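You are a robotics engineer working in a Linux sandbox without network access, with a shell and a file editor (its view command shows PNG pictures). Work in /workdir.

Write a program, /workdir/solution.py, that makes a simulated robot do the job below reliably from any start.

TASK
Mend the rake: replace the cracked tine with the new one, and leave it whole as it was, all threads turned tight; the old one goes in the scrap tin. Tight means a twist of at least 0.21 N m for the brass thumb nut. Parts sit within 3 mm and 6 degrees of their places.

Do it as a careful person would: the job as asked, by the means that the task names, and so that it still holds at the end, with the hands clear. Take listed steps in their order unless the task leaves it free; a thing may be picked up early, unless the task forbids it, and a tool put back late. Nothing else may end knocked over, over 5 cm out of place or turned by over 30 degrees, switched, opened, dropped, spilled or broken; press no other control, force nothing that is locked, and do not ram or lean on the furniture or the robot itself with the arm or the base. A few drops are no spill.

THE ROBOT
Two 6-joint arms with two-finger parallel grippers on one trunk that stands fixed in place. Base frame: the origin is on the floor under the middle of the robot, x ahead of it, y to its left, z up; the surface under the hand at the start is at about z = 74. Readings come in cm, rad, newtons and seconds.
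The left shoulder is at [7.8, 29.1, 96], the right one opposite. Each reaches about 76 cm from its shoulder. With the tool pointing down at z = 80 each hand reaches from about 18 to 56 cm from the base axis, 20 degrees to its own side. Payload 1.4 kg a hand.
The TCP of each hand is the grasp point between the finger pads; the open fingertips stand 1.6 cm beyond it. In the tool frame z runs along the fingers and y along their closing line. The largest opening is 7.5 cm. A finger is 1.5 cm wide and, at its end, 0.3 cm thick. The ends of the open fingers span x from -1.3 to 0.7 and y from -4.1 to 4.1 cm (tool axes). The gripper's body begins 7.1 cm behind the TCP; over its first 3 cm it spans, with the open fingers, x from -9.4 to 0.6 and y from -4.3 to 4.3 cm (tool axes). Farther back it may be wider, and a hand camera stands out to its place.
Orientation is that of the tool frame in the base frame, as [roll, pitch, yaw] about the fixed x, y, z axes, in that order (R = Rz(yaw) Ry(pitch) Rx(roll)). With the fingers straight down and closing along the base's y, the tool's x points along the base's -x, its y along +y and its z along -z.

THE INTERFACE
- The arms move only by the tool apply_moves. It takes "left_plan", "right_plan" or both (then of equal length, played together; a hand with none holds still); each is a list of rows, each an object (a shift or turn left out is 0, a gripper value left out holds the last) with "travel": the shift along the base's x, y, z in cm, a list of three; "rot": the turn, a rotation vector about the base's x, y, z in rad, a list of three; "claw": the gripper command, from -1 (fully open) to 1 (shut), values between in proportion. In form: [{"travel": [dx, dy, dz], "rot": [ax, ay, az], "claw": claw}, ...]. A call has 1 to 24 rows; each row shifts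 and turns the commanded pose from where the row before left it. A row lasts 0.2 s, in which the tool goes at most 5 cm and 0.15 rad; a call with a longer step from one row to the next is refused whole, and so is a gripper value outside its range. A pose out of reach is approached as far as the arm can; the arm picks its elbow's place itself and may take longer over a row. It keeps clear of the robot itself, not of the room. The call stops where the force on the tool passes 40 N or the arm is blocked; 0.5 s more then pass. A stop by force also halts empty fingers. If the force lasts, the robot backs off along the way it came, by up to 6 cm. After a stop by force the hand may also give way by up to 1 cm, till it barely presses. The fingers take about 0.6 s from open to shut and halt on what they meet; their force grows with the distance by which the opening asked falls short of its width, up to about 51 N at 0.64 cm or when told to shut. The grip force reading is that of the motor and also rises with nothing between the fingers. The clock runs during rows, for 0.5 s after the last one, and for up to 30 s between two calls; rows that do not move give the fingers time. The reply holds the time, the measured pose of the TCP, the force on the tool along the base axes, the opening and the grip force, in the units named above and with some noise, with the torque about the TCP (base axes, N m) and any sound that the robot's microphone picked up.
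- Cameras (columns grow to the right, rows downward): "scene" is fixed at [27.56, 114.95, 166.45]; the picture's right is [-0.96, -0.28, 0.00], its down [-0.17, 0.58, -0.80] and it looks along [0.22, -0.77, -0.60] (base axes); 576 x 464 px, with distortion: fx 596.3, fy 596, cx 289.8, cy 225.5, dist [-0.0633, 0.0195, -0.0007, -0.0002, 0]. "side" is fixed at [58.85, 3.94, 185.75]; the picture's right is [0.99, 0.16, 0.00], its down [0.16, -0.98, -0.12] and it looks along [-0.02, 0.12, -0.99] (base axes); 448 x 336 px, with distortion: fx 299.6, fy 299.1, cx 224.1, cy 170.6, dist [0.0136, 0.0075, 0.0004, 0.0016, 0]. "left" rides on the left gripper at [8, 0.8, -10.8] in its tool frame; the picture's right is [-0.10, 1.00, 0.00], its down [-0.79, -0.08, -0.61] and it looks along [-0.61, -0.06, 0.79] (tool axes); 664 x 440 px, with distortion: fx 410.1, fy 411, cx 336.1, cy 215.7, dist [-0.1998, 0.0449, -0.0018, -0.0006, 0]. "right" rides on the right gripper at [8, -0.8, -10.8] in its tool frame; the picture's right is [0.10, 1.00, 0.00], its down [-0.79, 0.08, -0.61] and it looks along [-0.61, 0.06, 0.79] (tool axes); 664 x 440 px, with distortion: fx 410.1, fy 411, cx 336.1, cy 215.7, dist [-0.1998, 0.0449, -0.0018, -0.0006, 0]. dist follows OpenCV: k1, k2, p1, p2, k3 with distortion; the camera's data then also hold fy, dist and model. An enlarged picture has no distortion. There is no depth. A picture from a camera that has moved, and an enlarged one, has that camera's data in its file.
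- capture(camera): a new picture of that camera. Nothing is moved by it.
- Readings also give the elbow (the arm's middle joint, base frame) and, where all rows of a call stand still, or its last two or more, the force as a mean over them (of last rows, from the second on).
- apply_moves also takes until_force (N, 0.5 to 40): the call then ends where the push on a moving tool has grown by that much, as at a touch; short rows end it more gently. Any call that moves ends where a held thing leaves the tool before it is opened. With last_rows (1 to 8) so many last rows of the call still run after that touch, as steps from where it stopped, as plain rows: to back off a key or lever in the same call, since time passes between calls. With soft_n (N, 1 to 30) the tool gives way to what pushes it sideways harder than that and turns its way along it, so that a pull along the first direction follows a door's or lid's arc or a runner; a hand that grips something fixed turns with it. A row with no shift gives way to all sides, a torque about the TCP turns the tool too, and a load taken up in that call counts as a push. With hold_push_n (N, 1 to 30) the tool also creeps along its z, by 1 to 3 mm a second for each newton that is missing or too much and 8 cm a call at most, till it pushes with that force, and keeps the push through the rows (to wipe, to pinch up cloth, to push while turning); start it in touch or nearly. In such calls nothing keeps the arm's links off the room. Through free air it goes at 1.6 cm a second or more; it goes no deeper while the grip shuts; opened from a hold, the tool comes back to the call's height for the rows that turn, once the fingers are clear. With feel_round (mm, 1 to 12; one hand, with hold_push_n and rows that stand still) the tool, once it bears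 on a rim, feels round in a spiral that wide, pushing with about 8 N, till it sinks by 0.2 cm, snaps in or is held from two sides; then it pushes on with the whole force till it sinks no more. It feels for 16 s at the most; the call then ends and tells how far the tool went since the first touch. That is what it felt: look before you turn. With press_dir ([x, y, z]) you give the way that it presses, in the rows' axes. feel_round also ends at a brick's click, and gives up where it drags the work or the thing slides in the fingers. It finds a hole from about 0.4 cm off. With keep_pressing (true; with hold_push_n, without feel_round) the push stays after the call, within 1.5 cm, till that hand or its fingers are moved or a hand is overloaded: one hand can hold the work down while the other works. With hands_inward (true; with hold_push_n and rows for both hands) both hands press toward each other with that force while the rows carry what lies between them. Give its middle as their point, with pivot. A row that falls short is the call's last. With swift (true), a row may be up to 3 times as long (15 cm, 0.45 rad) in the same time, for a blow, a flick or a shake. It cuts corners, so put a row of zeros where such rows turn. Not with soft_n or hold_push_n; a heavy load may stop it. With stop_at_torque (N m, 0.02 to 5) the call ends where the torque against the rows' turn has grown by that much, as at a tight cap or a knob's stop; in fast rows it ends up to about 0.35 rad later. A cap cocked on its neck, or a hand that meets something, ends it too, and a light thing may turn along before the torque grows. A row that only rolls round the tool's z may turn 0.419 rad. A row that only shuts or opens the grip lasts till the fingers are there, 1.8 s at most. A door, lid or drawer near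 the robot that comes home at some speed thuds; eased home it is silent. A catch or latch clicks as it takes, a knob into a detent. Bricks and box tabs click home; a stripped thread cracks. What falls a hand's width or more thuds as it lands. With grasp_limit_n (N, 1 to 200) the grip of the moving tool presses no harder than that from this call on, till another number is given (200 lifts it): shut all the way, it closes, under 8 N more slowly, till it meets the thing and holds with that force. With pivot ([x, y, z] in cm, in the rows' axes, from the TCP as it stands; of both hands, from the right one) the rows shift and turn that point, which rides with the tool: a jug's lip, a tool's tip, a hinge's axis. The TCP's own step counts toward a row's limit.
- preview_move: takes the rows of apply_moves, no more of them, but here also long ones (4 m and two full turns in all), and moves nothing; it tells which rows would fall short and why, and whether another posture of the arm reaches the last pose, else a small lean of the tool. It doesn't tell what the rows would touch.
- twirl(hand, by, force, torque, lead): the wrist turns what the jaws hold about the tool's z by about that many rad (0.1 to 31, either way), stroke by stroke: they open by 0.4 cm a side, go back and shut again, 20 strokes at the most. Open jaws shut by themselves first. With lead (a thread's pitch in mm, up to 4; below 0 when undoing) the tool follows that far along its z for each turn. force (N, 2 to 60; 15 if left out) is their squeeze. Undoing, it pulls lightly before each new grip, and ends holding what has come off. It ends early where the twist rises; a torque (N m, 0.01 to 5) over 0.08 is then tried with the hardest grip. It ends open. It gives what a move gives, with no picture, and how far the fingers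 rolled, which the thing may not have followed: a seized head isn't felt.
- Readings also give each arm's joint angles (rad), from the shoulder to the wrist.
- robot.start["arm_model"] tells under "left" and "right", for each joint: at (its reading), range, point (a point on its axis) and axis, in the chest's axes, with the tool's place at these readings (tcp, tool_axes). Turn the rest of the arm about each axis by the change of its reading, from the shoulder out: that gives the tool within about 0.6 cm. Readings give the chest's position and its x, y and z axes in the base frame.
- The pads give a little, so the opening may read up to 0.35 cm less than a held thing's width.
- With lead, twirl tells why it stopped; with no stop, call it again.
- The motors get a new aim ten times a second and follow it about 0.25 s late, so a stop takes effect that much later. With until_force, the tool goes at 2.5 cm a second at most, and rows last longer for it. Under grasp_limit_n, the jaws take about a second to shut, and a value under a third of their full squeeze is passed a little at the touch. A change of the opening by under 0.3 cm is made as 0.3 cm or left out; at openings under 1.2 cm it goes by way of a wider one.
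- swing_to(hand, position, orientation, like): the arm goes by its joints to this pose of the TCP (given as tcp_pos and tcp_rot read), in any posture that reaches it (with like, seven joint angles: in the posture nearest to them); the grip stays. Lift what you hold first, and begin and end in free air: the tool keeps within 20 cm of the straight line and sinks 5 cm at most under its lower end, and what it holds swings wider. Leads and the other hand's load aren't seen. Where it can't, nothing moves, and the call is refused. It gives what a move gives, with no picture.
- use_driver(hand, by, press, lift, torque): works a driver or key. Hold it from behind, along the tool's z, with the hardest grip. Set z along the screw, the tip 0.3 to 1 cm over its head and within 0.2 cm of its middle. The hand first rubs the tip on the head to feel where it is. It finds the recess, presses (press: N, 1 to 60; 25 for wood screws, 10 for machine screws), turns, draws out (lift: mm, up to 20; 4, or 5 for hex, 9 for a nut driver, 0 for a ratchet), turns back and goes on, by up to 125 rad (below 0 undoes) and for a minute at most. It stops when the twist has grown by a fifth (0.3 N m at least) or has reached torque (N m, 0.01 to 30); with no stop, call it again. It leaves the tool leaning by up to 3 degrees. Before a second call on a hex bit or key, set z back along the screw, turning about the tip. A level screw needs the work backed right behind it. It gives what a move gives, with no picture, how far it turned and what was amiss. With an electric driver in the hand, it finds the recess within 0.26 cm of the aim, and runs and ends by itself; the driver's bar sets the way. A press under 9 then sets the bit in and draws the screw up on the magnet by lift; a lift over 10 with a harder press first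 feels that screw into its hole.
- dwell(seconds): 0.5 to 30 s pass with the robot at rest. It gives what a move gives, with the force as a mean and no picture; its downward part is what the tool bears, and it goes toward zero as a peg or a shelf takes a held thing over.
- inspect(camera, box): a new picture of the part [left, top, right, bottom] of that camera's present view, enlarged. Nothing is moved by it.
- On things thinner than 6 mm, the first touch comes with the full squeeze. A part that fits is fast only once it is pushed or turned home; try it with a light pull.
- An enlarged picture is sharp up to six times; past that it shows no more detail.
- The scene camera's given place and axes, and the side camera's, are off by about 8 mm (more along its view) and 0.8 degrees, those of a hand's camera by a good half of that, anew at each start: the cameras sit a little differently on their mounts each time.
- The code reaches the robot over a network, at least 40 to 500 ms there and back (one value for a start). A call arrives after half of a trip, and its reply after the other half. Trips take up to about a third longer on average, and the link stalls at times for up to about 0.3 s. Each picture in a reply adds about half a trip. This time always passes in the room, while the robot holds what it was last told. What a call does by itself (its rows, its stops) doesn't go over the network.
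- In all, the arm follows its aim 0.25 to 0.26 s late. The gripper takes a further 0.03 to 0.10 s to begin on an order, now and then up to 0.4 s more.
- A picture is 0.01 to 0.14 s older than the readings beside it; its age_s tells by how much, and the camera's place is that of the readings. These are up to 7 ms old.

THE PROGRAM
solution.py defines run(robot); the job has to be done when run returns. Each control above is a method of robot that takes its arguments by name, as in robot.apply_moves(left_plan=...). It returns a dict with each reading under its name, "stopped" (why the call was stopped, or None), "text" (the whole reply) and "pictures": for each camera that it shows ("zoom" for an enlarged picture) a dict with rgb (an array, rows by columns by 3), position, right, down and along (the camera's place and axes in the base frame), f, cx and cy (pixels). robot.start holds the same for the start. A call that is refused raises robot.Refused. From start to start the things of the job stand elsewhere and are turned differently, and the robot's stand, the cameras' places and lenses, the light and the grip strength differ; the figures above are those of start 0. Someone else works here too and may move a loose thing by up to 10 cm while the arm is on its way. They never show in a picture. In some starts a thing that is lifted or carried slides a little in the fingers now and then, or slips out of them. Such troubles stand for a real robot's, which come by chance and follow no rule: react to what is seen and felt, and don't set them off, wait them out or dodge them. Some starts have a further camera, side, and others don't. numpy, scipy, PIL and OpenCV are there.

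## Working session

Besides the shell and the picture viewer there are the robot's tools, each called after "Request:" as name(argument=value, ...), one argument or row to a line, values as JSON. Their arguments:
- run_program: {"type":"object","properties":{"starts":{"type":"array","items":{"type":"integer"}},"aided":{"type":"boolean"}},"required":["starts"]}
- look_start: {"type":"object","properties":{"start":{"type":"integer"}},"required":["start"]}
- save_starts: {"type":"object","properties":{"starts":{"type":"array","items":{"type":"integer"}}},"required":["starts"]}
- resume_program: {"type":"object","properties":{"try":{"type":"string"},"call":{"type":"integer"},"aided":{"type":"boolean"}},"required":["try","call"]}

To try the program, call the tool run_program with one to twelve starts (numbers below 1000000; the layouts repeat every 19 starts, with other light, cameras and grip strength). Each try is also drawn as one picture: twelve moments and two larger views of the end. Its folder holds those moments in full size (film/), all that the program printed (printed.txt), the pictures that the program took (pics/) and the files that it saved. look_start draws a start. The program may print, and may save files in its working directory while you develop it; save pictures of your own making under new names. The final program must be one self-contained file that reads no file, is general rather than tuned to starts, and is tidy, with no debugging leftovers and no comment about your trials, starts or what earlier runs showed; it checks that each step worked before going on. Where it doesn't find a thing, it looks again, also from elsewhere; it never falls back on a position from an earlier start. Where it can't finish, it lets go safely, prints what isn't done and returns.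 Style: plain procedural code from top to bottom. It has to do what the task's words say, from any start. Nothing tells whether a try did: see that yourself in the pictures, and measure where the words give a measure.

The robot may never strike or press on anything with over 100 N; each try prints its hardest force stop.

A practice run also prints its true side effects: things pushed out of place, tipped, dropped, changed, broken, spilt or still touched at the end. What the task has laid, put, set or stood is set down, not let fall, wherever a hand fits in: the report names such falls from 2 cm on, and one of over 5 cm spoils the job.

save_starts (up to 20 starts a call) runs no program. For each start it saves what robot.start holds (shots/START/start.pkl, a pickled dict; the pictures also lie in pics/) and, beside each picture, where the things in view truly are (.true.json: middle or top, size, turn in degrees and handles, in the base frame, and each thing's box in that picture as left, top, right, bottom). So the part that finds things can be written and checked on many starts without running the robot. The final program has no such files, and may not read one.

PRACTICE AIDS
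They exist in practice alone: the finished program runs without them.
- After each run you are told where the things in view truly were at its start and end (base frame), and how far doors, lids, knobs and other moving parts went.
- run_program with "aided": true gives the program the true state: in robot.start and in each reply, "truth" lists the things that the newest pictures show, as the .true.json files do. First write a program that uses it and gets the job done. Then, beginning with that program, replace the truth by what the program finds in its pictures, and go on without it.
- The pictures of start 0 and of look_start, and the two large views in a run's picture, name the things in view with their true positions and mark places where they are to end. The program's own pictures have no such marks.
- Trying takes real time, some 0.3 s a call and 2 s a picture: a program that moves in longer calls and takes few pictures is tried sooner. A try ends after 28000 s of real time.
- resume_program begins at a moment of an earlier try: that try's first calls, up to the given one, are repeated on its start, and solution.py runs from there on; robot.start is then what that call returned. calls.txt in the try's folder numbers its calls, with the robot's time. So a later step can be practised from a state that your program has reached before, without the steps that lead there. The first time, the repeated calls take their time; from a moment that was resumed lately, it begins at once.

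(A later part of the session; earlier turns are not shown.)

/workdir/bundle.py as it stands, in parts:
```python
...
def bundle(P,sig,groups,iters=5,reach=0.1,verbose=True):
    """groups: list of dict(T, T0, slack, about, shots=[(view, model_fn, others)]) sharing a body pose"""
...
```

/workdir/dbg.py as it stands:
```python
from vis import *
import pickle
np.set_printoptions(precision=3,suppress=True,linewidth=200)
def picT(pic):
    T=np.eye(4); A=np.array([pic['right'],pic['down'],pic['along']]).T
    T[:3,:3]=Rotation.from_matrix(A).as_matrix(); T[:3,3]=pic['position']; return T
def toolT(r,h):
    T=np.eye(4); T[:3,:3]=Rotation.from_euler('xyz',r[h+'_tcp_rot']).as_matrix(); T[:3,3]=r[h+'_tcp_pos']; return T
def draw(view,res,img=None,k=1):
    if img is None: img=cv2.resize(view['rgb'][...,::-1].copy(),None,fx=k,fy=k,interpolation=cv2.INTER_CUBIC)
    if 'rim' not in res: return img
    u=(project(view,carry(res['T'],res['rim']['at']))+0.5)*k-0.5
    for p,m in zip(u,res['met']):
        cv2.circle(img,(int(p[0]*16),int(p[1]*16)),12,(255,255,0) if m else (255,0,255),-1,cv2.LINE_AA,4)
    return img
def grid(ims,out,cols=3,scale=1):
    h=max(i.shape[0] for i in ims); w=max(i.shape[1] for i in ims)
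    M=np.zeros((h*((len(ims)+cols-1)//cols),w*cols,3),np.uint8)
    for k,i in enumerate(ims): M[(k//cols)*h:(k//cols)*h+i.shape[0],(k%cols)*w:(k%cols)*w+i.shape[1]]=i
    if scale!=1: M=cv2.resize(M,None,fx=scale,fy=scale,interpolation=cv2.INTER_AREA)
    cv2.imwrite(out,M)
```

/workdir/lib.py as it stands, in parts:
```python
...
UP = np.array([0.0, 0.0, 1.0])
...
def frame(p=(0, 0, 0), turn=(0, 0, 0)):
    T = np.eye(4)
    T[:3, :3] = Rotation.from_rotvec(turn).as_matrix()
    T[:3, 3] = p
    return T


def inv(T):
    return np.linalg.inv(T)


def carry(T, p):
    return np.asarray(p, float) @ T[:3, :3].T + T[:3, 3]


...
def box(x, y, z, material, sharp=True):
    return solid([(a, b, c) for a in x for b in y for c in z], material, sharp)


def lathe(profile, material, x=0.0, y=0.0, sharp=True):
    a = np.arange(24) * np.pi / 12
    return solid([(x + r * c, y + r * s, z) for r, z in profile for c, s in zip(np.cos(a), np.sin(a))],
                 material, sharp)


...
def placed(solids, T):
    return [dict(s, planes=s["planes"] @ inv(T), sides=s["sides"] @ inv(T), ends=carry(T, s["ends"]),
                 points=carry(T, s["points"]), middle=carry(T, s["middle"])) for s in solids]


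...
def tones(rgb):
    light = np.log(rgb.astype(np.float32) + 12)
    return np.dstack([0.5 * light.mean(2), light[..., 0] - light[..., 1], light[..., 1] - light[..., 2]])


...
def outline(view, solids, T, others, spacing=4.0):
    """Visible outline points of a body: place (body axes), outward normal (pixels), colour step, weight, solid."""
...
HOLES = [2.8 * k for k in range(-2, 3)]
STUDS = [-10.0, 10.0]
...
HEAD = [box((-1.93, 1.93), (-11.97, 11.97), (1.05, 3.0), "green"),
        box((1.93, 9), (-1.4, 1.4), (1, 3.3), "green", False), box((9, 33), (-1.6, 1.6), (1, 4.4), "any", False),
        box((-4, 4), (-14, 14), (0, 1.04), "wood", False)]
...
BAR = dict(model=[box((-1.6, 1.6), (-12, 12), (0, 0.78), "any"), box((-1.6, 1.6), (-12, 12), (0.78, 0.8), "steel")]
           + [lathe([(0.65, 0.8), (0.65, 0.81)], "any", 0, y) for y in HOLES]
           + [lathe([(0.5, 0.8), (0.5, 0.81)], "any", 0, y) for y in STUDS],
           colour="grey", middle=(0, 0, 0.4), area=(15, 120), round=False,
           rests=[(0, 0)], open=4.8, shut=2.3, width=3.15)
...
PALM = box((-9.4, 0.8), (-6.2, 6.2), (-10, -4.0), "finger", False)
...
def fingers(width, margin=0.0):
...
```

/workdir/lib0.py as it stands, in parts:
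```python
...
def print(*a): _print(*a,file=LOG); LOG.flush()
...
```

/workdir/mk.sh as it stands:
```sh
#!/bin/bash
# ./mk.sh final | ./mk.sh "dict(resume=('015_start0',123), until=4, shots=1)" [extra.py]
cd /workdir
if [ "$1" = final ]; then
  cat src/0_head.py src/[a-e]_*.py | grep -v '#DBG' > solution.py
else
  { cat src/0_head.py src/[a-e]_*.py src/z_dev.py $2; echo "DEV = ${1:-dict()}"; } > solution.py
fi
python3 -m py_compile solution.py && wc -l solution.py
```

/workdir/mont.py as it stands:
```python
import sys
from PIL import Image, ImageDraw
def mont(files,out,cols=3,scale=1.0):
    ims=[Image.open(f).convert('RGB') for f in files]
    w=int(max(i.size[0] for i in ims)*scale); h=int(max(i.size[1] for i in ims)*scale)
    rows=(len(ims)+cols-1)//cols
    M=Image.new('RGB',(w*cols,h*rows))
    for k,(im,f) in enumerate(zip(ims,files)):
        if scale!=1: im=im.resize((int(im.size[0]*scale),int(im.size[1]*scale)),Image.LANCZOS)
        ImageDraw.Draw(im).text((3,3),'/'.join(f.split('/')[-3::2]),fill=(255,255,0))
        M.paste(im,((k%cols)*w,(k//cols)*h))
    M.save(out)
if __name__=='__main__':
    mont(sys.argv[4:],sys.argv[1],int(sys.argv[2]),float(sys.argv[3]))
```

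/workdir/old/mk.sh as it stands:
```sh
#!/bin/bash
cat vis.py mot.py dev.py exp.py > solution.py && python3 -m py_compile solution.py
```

Request:
resume_program(
  try="016_start1",
  call=421,
  aided=true,
)

```text
start 1: the program ran to its end; ended at 969 s after 76 calls; force stops 0; side effects: rake tine4 is still touched; picture: runs/017_start1/film.png
truly, at the start (base frame, cm): tine middle [49.5, 10.6, 79.8], turned -90.0 degrees; tine middle [49.5, 7.8, 79.8], turned -90.0 degrees; tine middle [49.5, 5.0, 79.8], turned -90.0 degrees; tine middle [38.9, -9.7, 78.8], turned -79.0 degrees; tine middle [49.5, -0.6, 79.8], turned -90.0 degrees; keeper bar middle [49.5, 5.0, 77.9], turned -90.0 degrees; brass thumb nut middle [49.5, 15.0, 79.1], turned -90.0 degrees; brass thumb nut middle [49.5, -5.0, 79.1], turned -90.0 degrees; cracked tine middle [49.5, 2.2, 79.8], turned -90.0 degrees; rake scrap top [58.5, -21.0, 74.4], turned -90.0 degrees; tine block middle [40.3, -17.1, 75.0], turned -79.0 degrees; scrap tin middle [58.5, -21.0, 75.5], turned -90.0 degrees; bar rest middle [48.5, 35.0, 74.7], turned -90.0 degrees
truly, at the end (base frame, cm): tine middle [49.5, 10.6, 79.8], turned -88.0 degrees; tine middle [49.5, 7.8, 79.8], turned -89.0 degrees; tine middle [49.5, 5.0, 79.8], turned -89.0 degrees; tine middle [44.7, 2.5, 83.4], turned -82.0 degrees; tine middle [49.5, -0.6, 79.8], turned -90.0 degrees; keeper bar middle [35.1, 15.1, 74.4], turned -90.0 degrees; brass thumb nut middle [40.8, 14.8, 74.8], turned 5.0 degrees; brass thumb nut middle [40.8, -1.6, 74.8], turned -20.0 degrees; cracked tine middle [61.3, -20.3, 75.1], turned -170.0 degrees; rake scrap top [58.6, -21.1, 74.4], turned -90.0 degrees; tine block middle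 [40.2, -17.2, 75.0], turned -79.0 degrees; bar rest middle [48.5, 35.0, 74.7], turned -90.0 degrees; scrap tin middle [58.6, -21.1, 75.5], turned -90.0 degrees
```

```bash
cd /workdir && cut -c1-200 runs/017_start1/log.txt | tail -32; R=runs/017_start1; python3 mont.py v/a.jpg 4 0.6 $(ls $R/n*stud* | head -6) $(ls $R/n*hole* | head -2) $R/n*peg*; head -3 $R/calls.txt; tail -2 $R/calls.txt
```

```text
      [1 locate] share 0.89 n 257 x [-0.03 -0.05 -0.25] [-0.37 -0.10 -0.10]
      [2 locate] share 0.92 n 265 x [0.02 -0.02 0.02] [0.06 -0.07 -0.02]
      [6 locate] share 0.81 n 157 x [-0.05 -0.25 0.07] [0.07 0.24 -0.22]
      [7 locate] share 0.78 n 151 x [-0.01 -0.03 0.03] [-0.05 0.03 -0.02]
      [11 locate] share 0.90 n 265 x [0.16 -0.01 -0.02] [1.06 -1.45 -1.39]
      [12 locate] share 0.90 n 265 x [0.02 -0.00 -0.02] [-0.05 -0.09 -0.06]
      [16 locate] share 0.87 n 150 x [-0.05 0.13 -0.16] [-0.67 -0.13 1.38]
      [17 locate] share 0.88 n 152 x [-0.00 0.01 -0.02] [-0.06 -0.02 0.01]
      [21 locate] share 0.94 n 315 x [-0.02 0.41 0.08] [0.39 -0.21 0.35]
      [22 locate] share 0.94 n 314 x [0.00 -0.01 0.02] [0.01 0.00 -0.02]
      [26 locate] share 0.96 n 273 x [0.04 -0.30 -0.05] [-0.26 -0.30 -0.50]
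      [27 locate] share 0.95 n 273 x [-0.00 -0.00 -0.00] [0.01 -0.01 0.01]
take new tine right ([38.43 -10.09 79.78] yaw 28.69 lean 45.09)
      [31 locate] share 0.83 n 154 x [-0.07 0.19 0.01] [-0.16 0.49 0.42]
      [32 look_again] share 0.67 n 79 x [0.19 0.07 -0.05] [0.39 0.15 -0.11]
reached c479 t953 [38.64 -10.07 79.73] lead [-0.11 -0.06 -0.25] F (0.30 0.70 0.30) Tz -0.02 w 2.37 0N new tine [-0.01 0.04 -0.00] {true [38.9, -9.7, 78.8] yaw -79.0 tilt 0 err [0.16 0.04 -0.09] tilt 0
  lift c481 t956 [38.48 -10.12 80.26] lead [0.05 -0.01 0.22] F (0.20 -0.40 -1.70) Tz 0.02 w 0.97 51N [0.00 0.00 2.30] [-0.00 0.00 0.00] {true [38.9, -9.7, 78.8] yaw -79.0 tilt 0 err [-0.02 -0.09 0.40]
  lift c482 t957 [38.41 -10.10 81.19] lead [0.26 0.07 0.29] F (-0.30 -0.80 -1.20) Tz -0.03 w 0.97 51N [0.18 0.12 1.81] [0.18 -0.36 -0.10] {true [38.9, -9.7, 78.8] yaw -79.0 tilt 0 err [-0.10 -0.07 1.3
  lift c483 t959 [38.68 -10.05 82.20] lead [0.19 0.10 0.28] F (-0.10 -1.40 -0.90) Tz 0.01 w 0.97 51N [0.25 0.10 0.88] [0.43 -0.68 -0.06] {true [38.9, -9.7, 78.8] yaw -79.0 tilt 0 err [0.18 -0.02 2.34]
      [33 locate] share 0.94 n 340 x [0.03 0.11 0.04] [0.36 -0.14 0.09]
      [34 locate] share 0.93 n 335 x [-0.00 -0.00 0.01] [0.00 -0.01 0.00]
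      [37 look_at_load] share 0.88 n 66 x [-0.16 0.01 0.11] [-0.33 -0.31 0.02]
held c490 t963 [44.42 2.00 83.16] lead [0.01 0.08 -0.07] F (-1.00 -1.90 0.50) Tz 0.03 w 0.97 51N {true [44.8, 2.0, 82.2] yaw -107.0 tilt 1 err [0.01 0.02 0.01] tilt 1 age 0}
      [38 locate] share 0.92 n 259 x [0.13 -0.21 0.12] [0.11 0.08 -0.16]
      [39 locate] share 0.92 n 259 x [-0.07 0.14 0.04] [-0.03 -0.00 0.24]
      [42 look_at_load] share 0.71 n 46 x [0.02 0.04 -0.04] [-0.15 -0.28 -0.04]
held c497 t968 [44.48 2.12 84.28] lead [0.12 -0.06 0.30] F (2.20 3.00 -1.60) Tz -0.07 w 0.97 51N {true [44.7, 2.5, 83.4] yaw -82.0 tilt 1 err [0.15 -0.14 -0.10] tilt 1 age 0}
1 0.1 s capture
2 5.5 s apply_moves
3 6.7 s apply_moves
496 968.6 s inspect
497 968.8 s inspect
```

View /workdir/v/a.jpg

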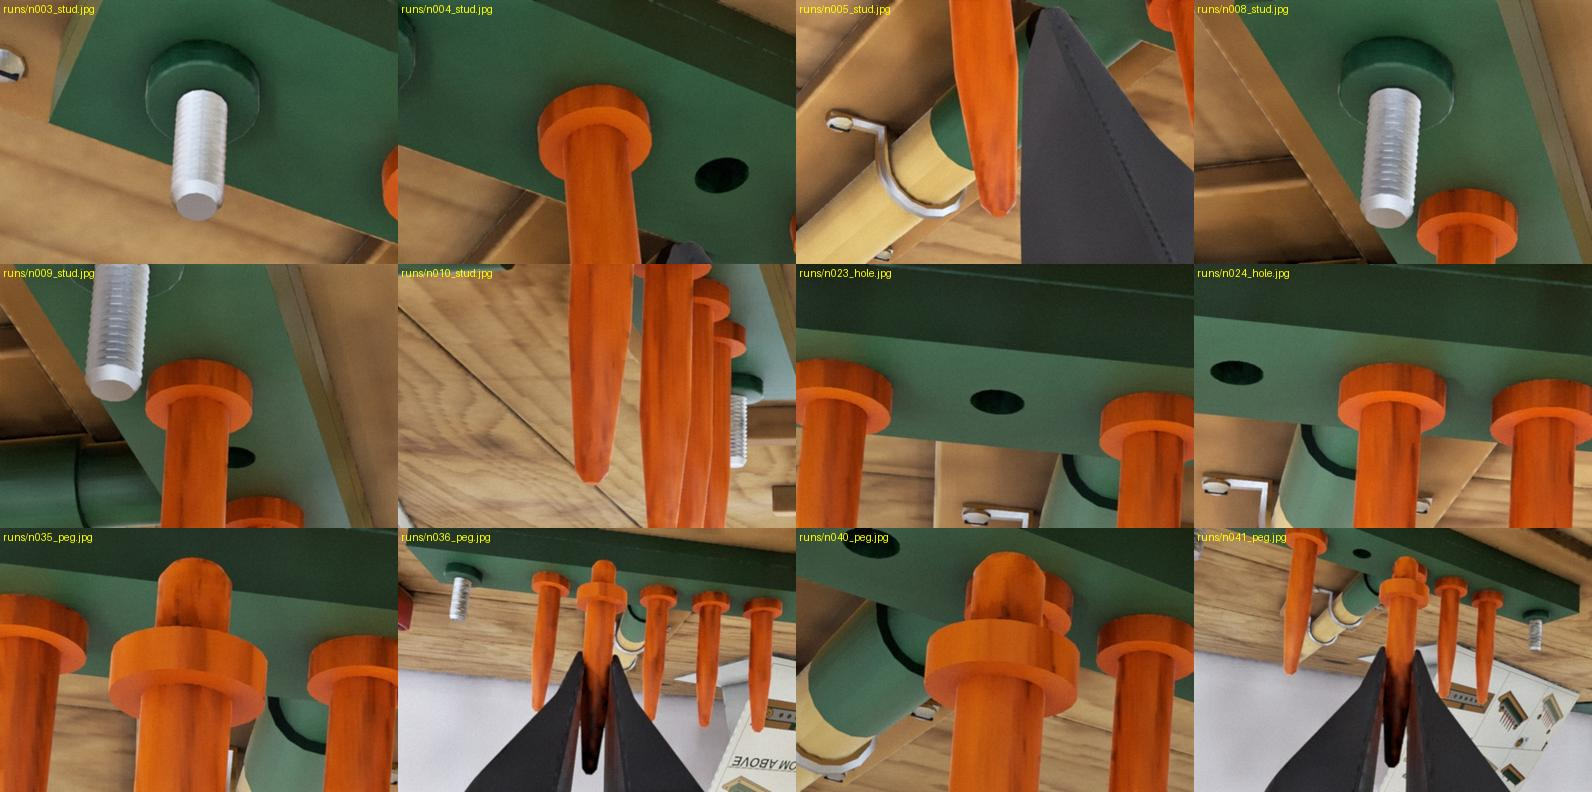

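```bash
cd /workdir && ./mk.sh final >/dev/null && cp solution.py lib.py && sed -i 's/^from vis import \*/from lib import */' dbg.py && cat > t8.py <<'EOF'
from bundle import *
import glob
def V(v): return dict(v,tones=tones(v['rgb']))
def tine(P,c='orange'):
    return [lathe([(P['s0'],P['c1']),(P['s1'],P['k1']),(P['s2'],7.8),(P['s3'],P['top'])],c),lathe([(P['cr'],P['c0']),(P['cr'],P['c1'])],c),lathe([(P['p0'],0),(P['pr'],P['ph']),(P['pr'],P['c0'])],c)]
def nut(P):
    return [lathe([(P['n0'],0),(P['n0'],P['nh0'])],'brass'),lathe([(P['nr'],P['nh0']),(P['nr'],P['nh1']-.08),(P['nr']-P['nc'],P['nh1'])],'brass'),lathe([(P['nb'],P['nh1']),(P['nb'],P['nh1']+.01)],'dark')]
def rake(P,holes=(0,2,3,4)):
    H=[box((-P['hw'],P['hw']),(-P['hl'],P['hl']),(P['hz0'],3.0),'green'),HEAD[1],HEAD[2],HEAD[3]]
    H+=[lathe([(0.36,1.05),(0.36,1.1),(0.22,1.25)],'steel',x*P['sx'],y*P['sy']) for x in (-1,1) for y in (-1,1)]
    H+=[lathe([(.9,3),(.9,3.5)],'green',0,y) for y in STUDS]+[lathe([(P['tr'],3.5),(P['tr'],P['tt']-P['th']),(P['t0'],P['tt'])],'steel',0,y) for y in STUDS]
    H+=[lathe([(P['hr'],3),(P['hr'],3.01)],'dark',0,-2.8)]
    for k in holes: H+=placed(tine(P),frame((0,HOLES[k],1.8)))
    return H
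def whole(P):
    return rake(P,(0,2,3,4))+placed(tine(P,'grey'),frame((0,-2.8,1.8)))+placed(BAR['model'][:2],frame(3.5*UP))+sum([placed(nut(P),frame((0,y,4.3))) for y in STUDS],[])
P=dict(s0=.6,s1=.52,k1=5.6,s2=.28,s3=.16,top=7.98,cr=.95,c0=1.2,c1=1.7,p0=.3,pr=.45,ph=.2,hw=1.93,hl=11.97,hz0=1.05,sx=2.81,sy=12.83,tr=.39,tt=5.4,th=.14,t0=.28,hr=.48,n0=.82,nh0=.7,nr=1.47,nh1=1.7,nc=.08,nb=.41)
sig={k:0.1 for k in P}; sig['k1']=0.5
G=pickle.load(open('runs/017_start1/groups.pkl','rb')); groups=[]
for g in G:
    hand=[(fingers(g['width'],.1)+[PALM],g['tool'])]
    if g['tag']=='peg':
        T=g['tool']@g['grip']; hand2=hand+[(tine(P),T)]
        groups.append(dict(T=T,T0=T,slack=[.03,.03,.03,.01,.01,.01],about=carry(T,(0,0,4)),shots=[(V(v),tine,hand+[(rake(P),g['rake'])]) for v in g['views']]))
        hand=hand2
    groups.append(dict(T=g['rake'],T0=g['rake'],slack=[.3,.3,.3,.02,.02,.02],about=g['tool'][:3,3],shots=[(V(v),rake,hand) for v in g['views']]))
for a,b in ((49,50),(51,52)):
    s=[pickle.load(open('runs/016_start1/s%03d.pkl'%k,'rb')) for k in (a,b)]
    D=s[0]['T0']@inv(s[0]['T']); s[0]['view']['T']=D@s[0]['view']['T']
    groups.append(dict(T=s[0]['T0'],T0=s[0]['T0'],slack=[.3,.3,.3,.02,.02,.02],about=s[0]['T0'][:3,3],shots=[(V(x['view']),whole,s[0]['args'][0][:1]) for x in s]))
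P=bundle(P,sig,groups,iters=6)
for g in groups: print(g['x'][:3],np.degrees(g['x'][3:]))
ims=[]
for gi,si in ((0,1),(0,2),(0,3),(4,1),(6,1),(6,2),(10,1),(11,1),(11,0)):
    g=groups[gi]; v,fn,o=g['shots'][si]; rim=outline(v,fn(P),g['T'],o)
    ims.append(draw(v,dict(rim=rim,T=g['T'],met=np.ones(len(rim['at'])))))
grid(ims,'v/a.jpg',3,0.8)
EOF
python3 t8.py
```

```text
0 med miss cm 0.0165
1 med miss cm 0.012
2 med miss cm 0.0099
3 med miss cm 0.01
4 med miss cm 0.0091
5 med miss cm 0.0089
{'s0': (0.55, 0.003), 's1': (0.537, 0.003), 'k1': (5.182, 0.046), 's2': (0.265, 0.004), 's3': (0.113, 0.024), 'top': (7.957, 0.016), 'cr': (0.954, 0.002), 'c0': (1.174, 0.004), 'c1': (1.681, 0.005), 'p0': (0.323, 0.015), 'pr': (0.458, 0.006), 'ph': (0.163, 0.02), 'hw': (1.887, 0.004), 'hl': (11.979, 0.008), 'hz0': (1.026, 0.009), 'sx': (2.801, 0.009), 'sy': (12.783, 0.011), 'tr': (0.393, 0.002), 'tt': (5.565, 0.013), 'th': (0.167, 0.023), 't0': (0.309, 0.014), 'hr': (0.469, 0.005), 'n0': (0.905, 0.015), 'nh0': (0.672, 0.013), 'nr': (1.471, 0.005), 'nh1': (1.674, 0.01), 'nc': (0.093, 0.014), 'nb': (0.425, 0.006)}
[-0.051 -0.02   0.119] [-0.21   0.179 -0.112]
[-0.013 -0.075  0.119] [-0.25   0.122  0.051]
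[-0.082  0.032  0.113] [0.18  0.18  0.136]
[0.023 0.061 0.111] [ 0.134  0.18  -0.06 ]
[-0.004  0.003  0.058] [-0.003  0.236 -0.025]
[0.044 0.007 0.053] [-0.019  0.362 -0.045]
[0.014 0.011 0.018] [-0.276 -0.086 -0.01 ]
[-0.013 -0.014  0.03 ] [0.069 0.078 0.056]
[-0.001  0.022  0.016] [-0.144 -0.077 -0.036]
[ 0.079 -0.116 -0.   ] [-0.051  0.177 -0.29 ]
[-0.028 -0.014  0.002] [-0.134  0.275  0.008]
[-0.056 -0.045  0.011] [-0.412  0.503 -0.189]
```

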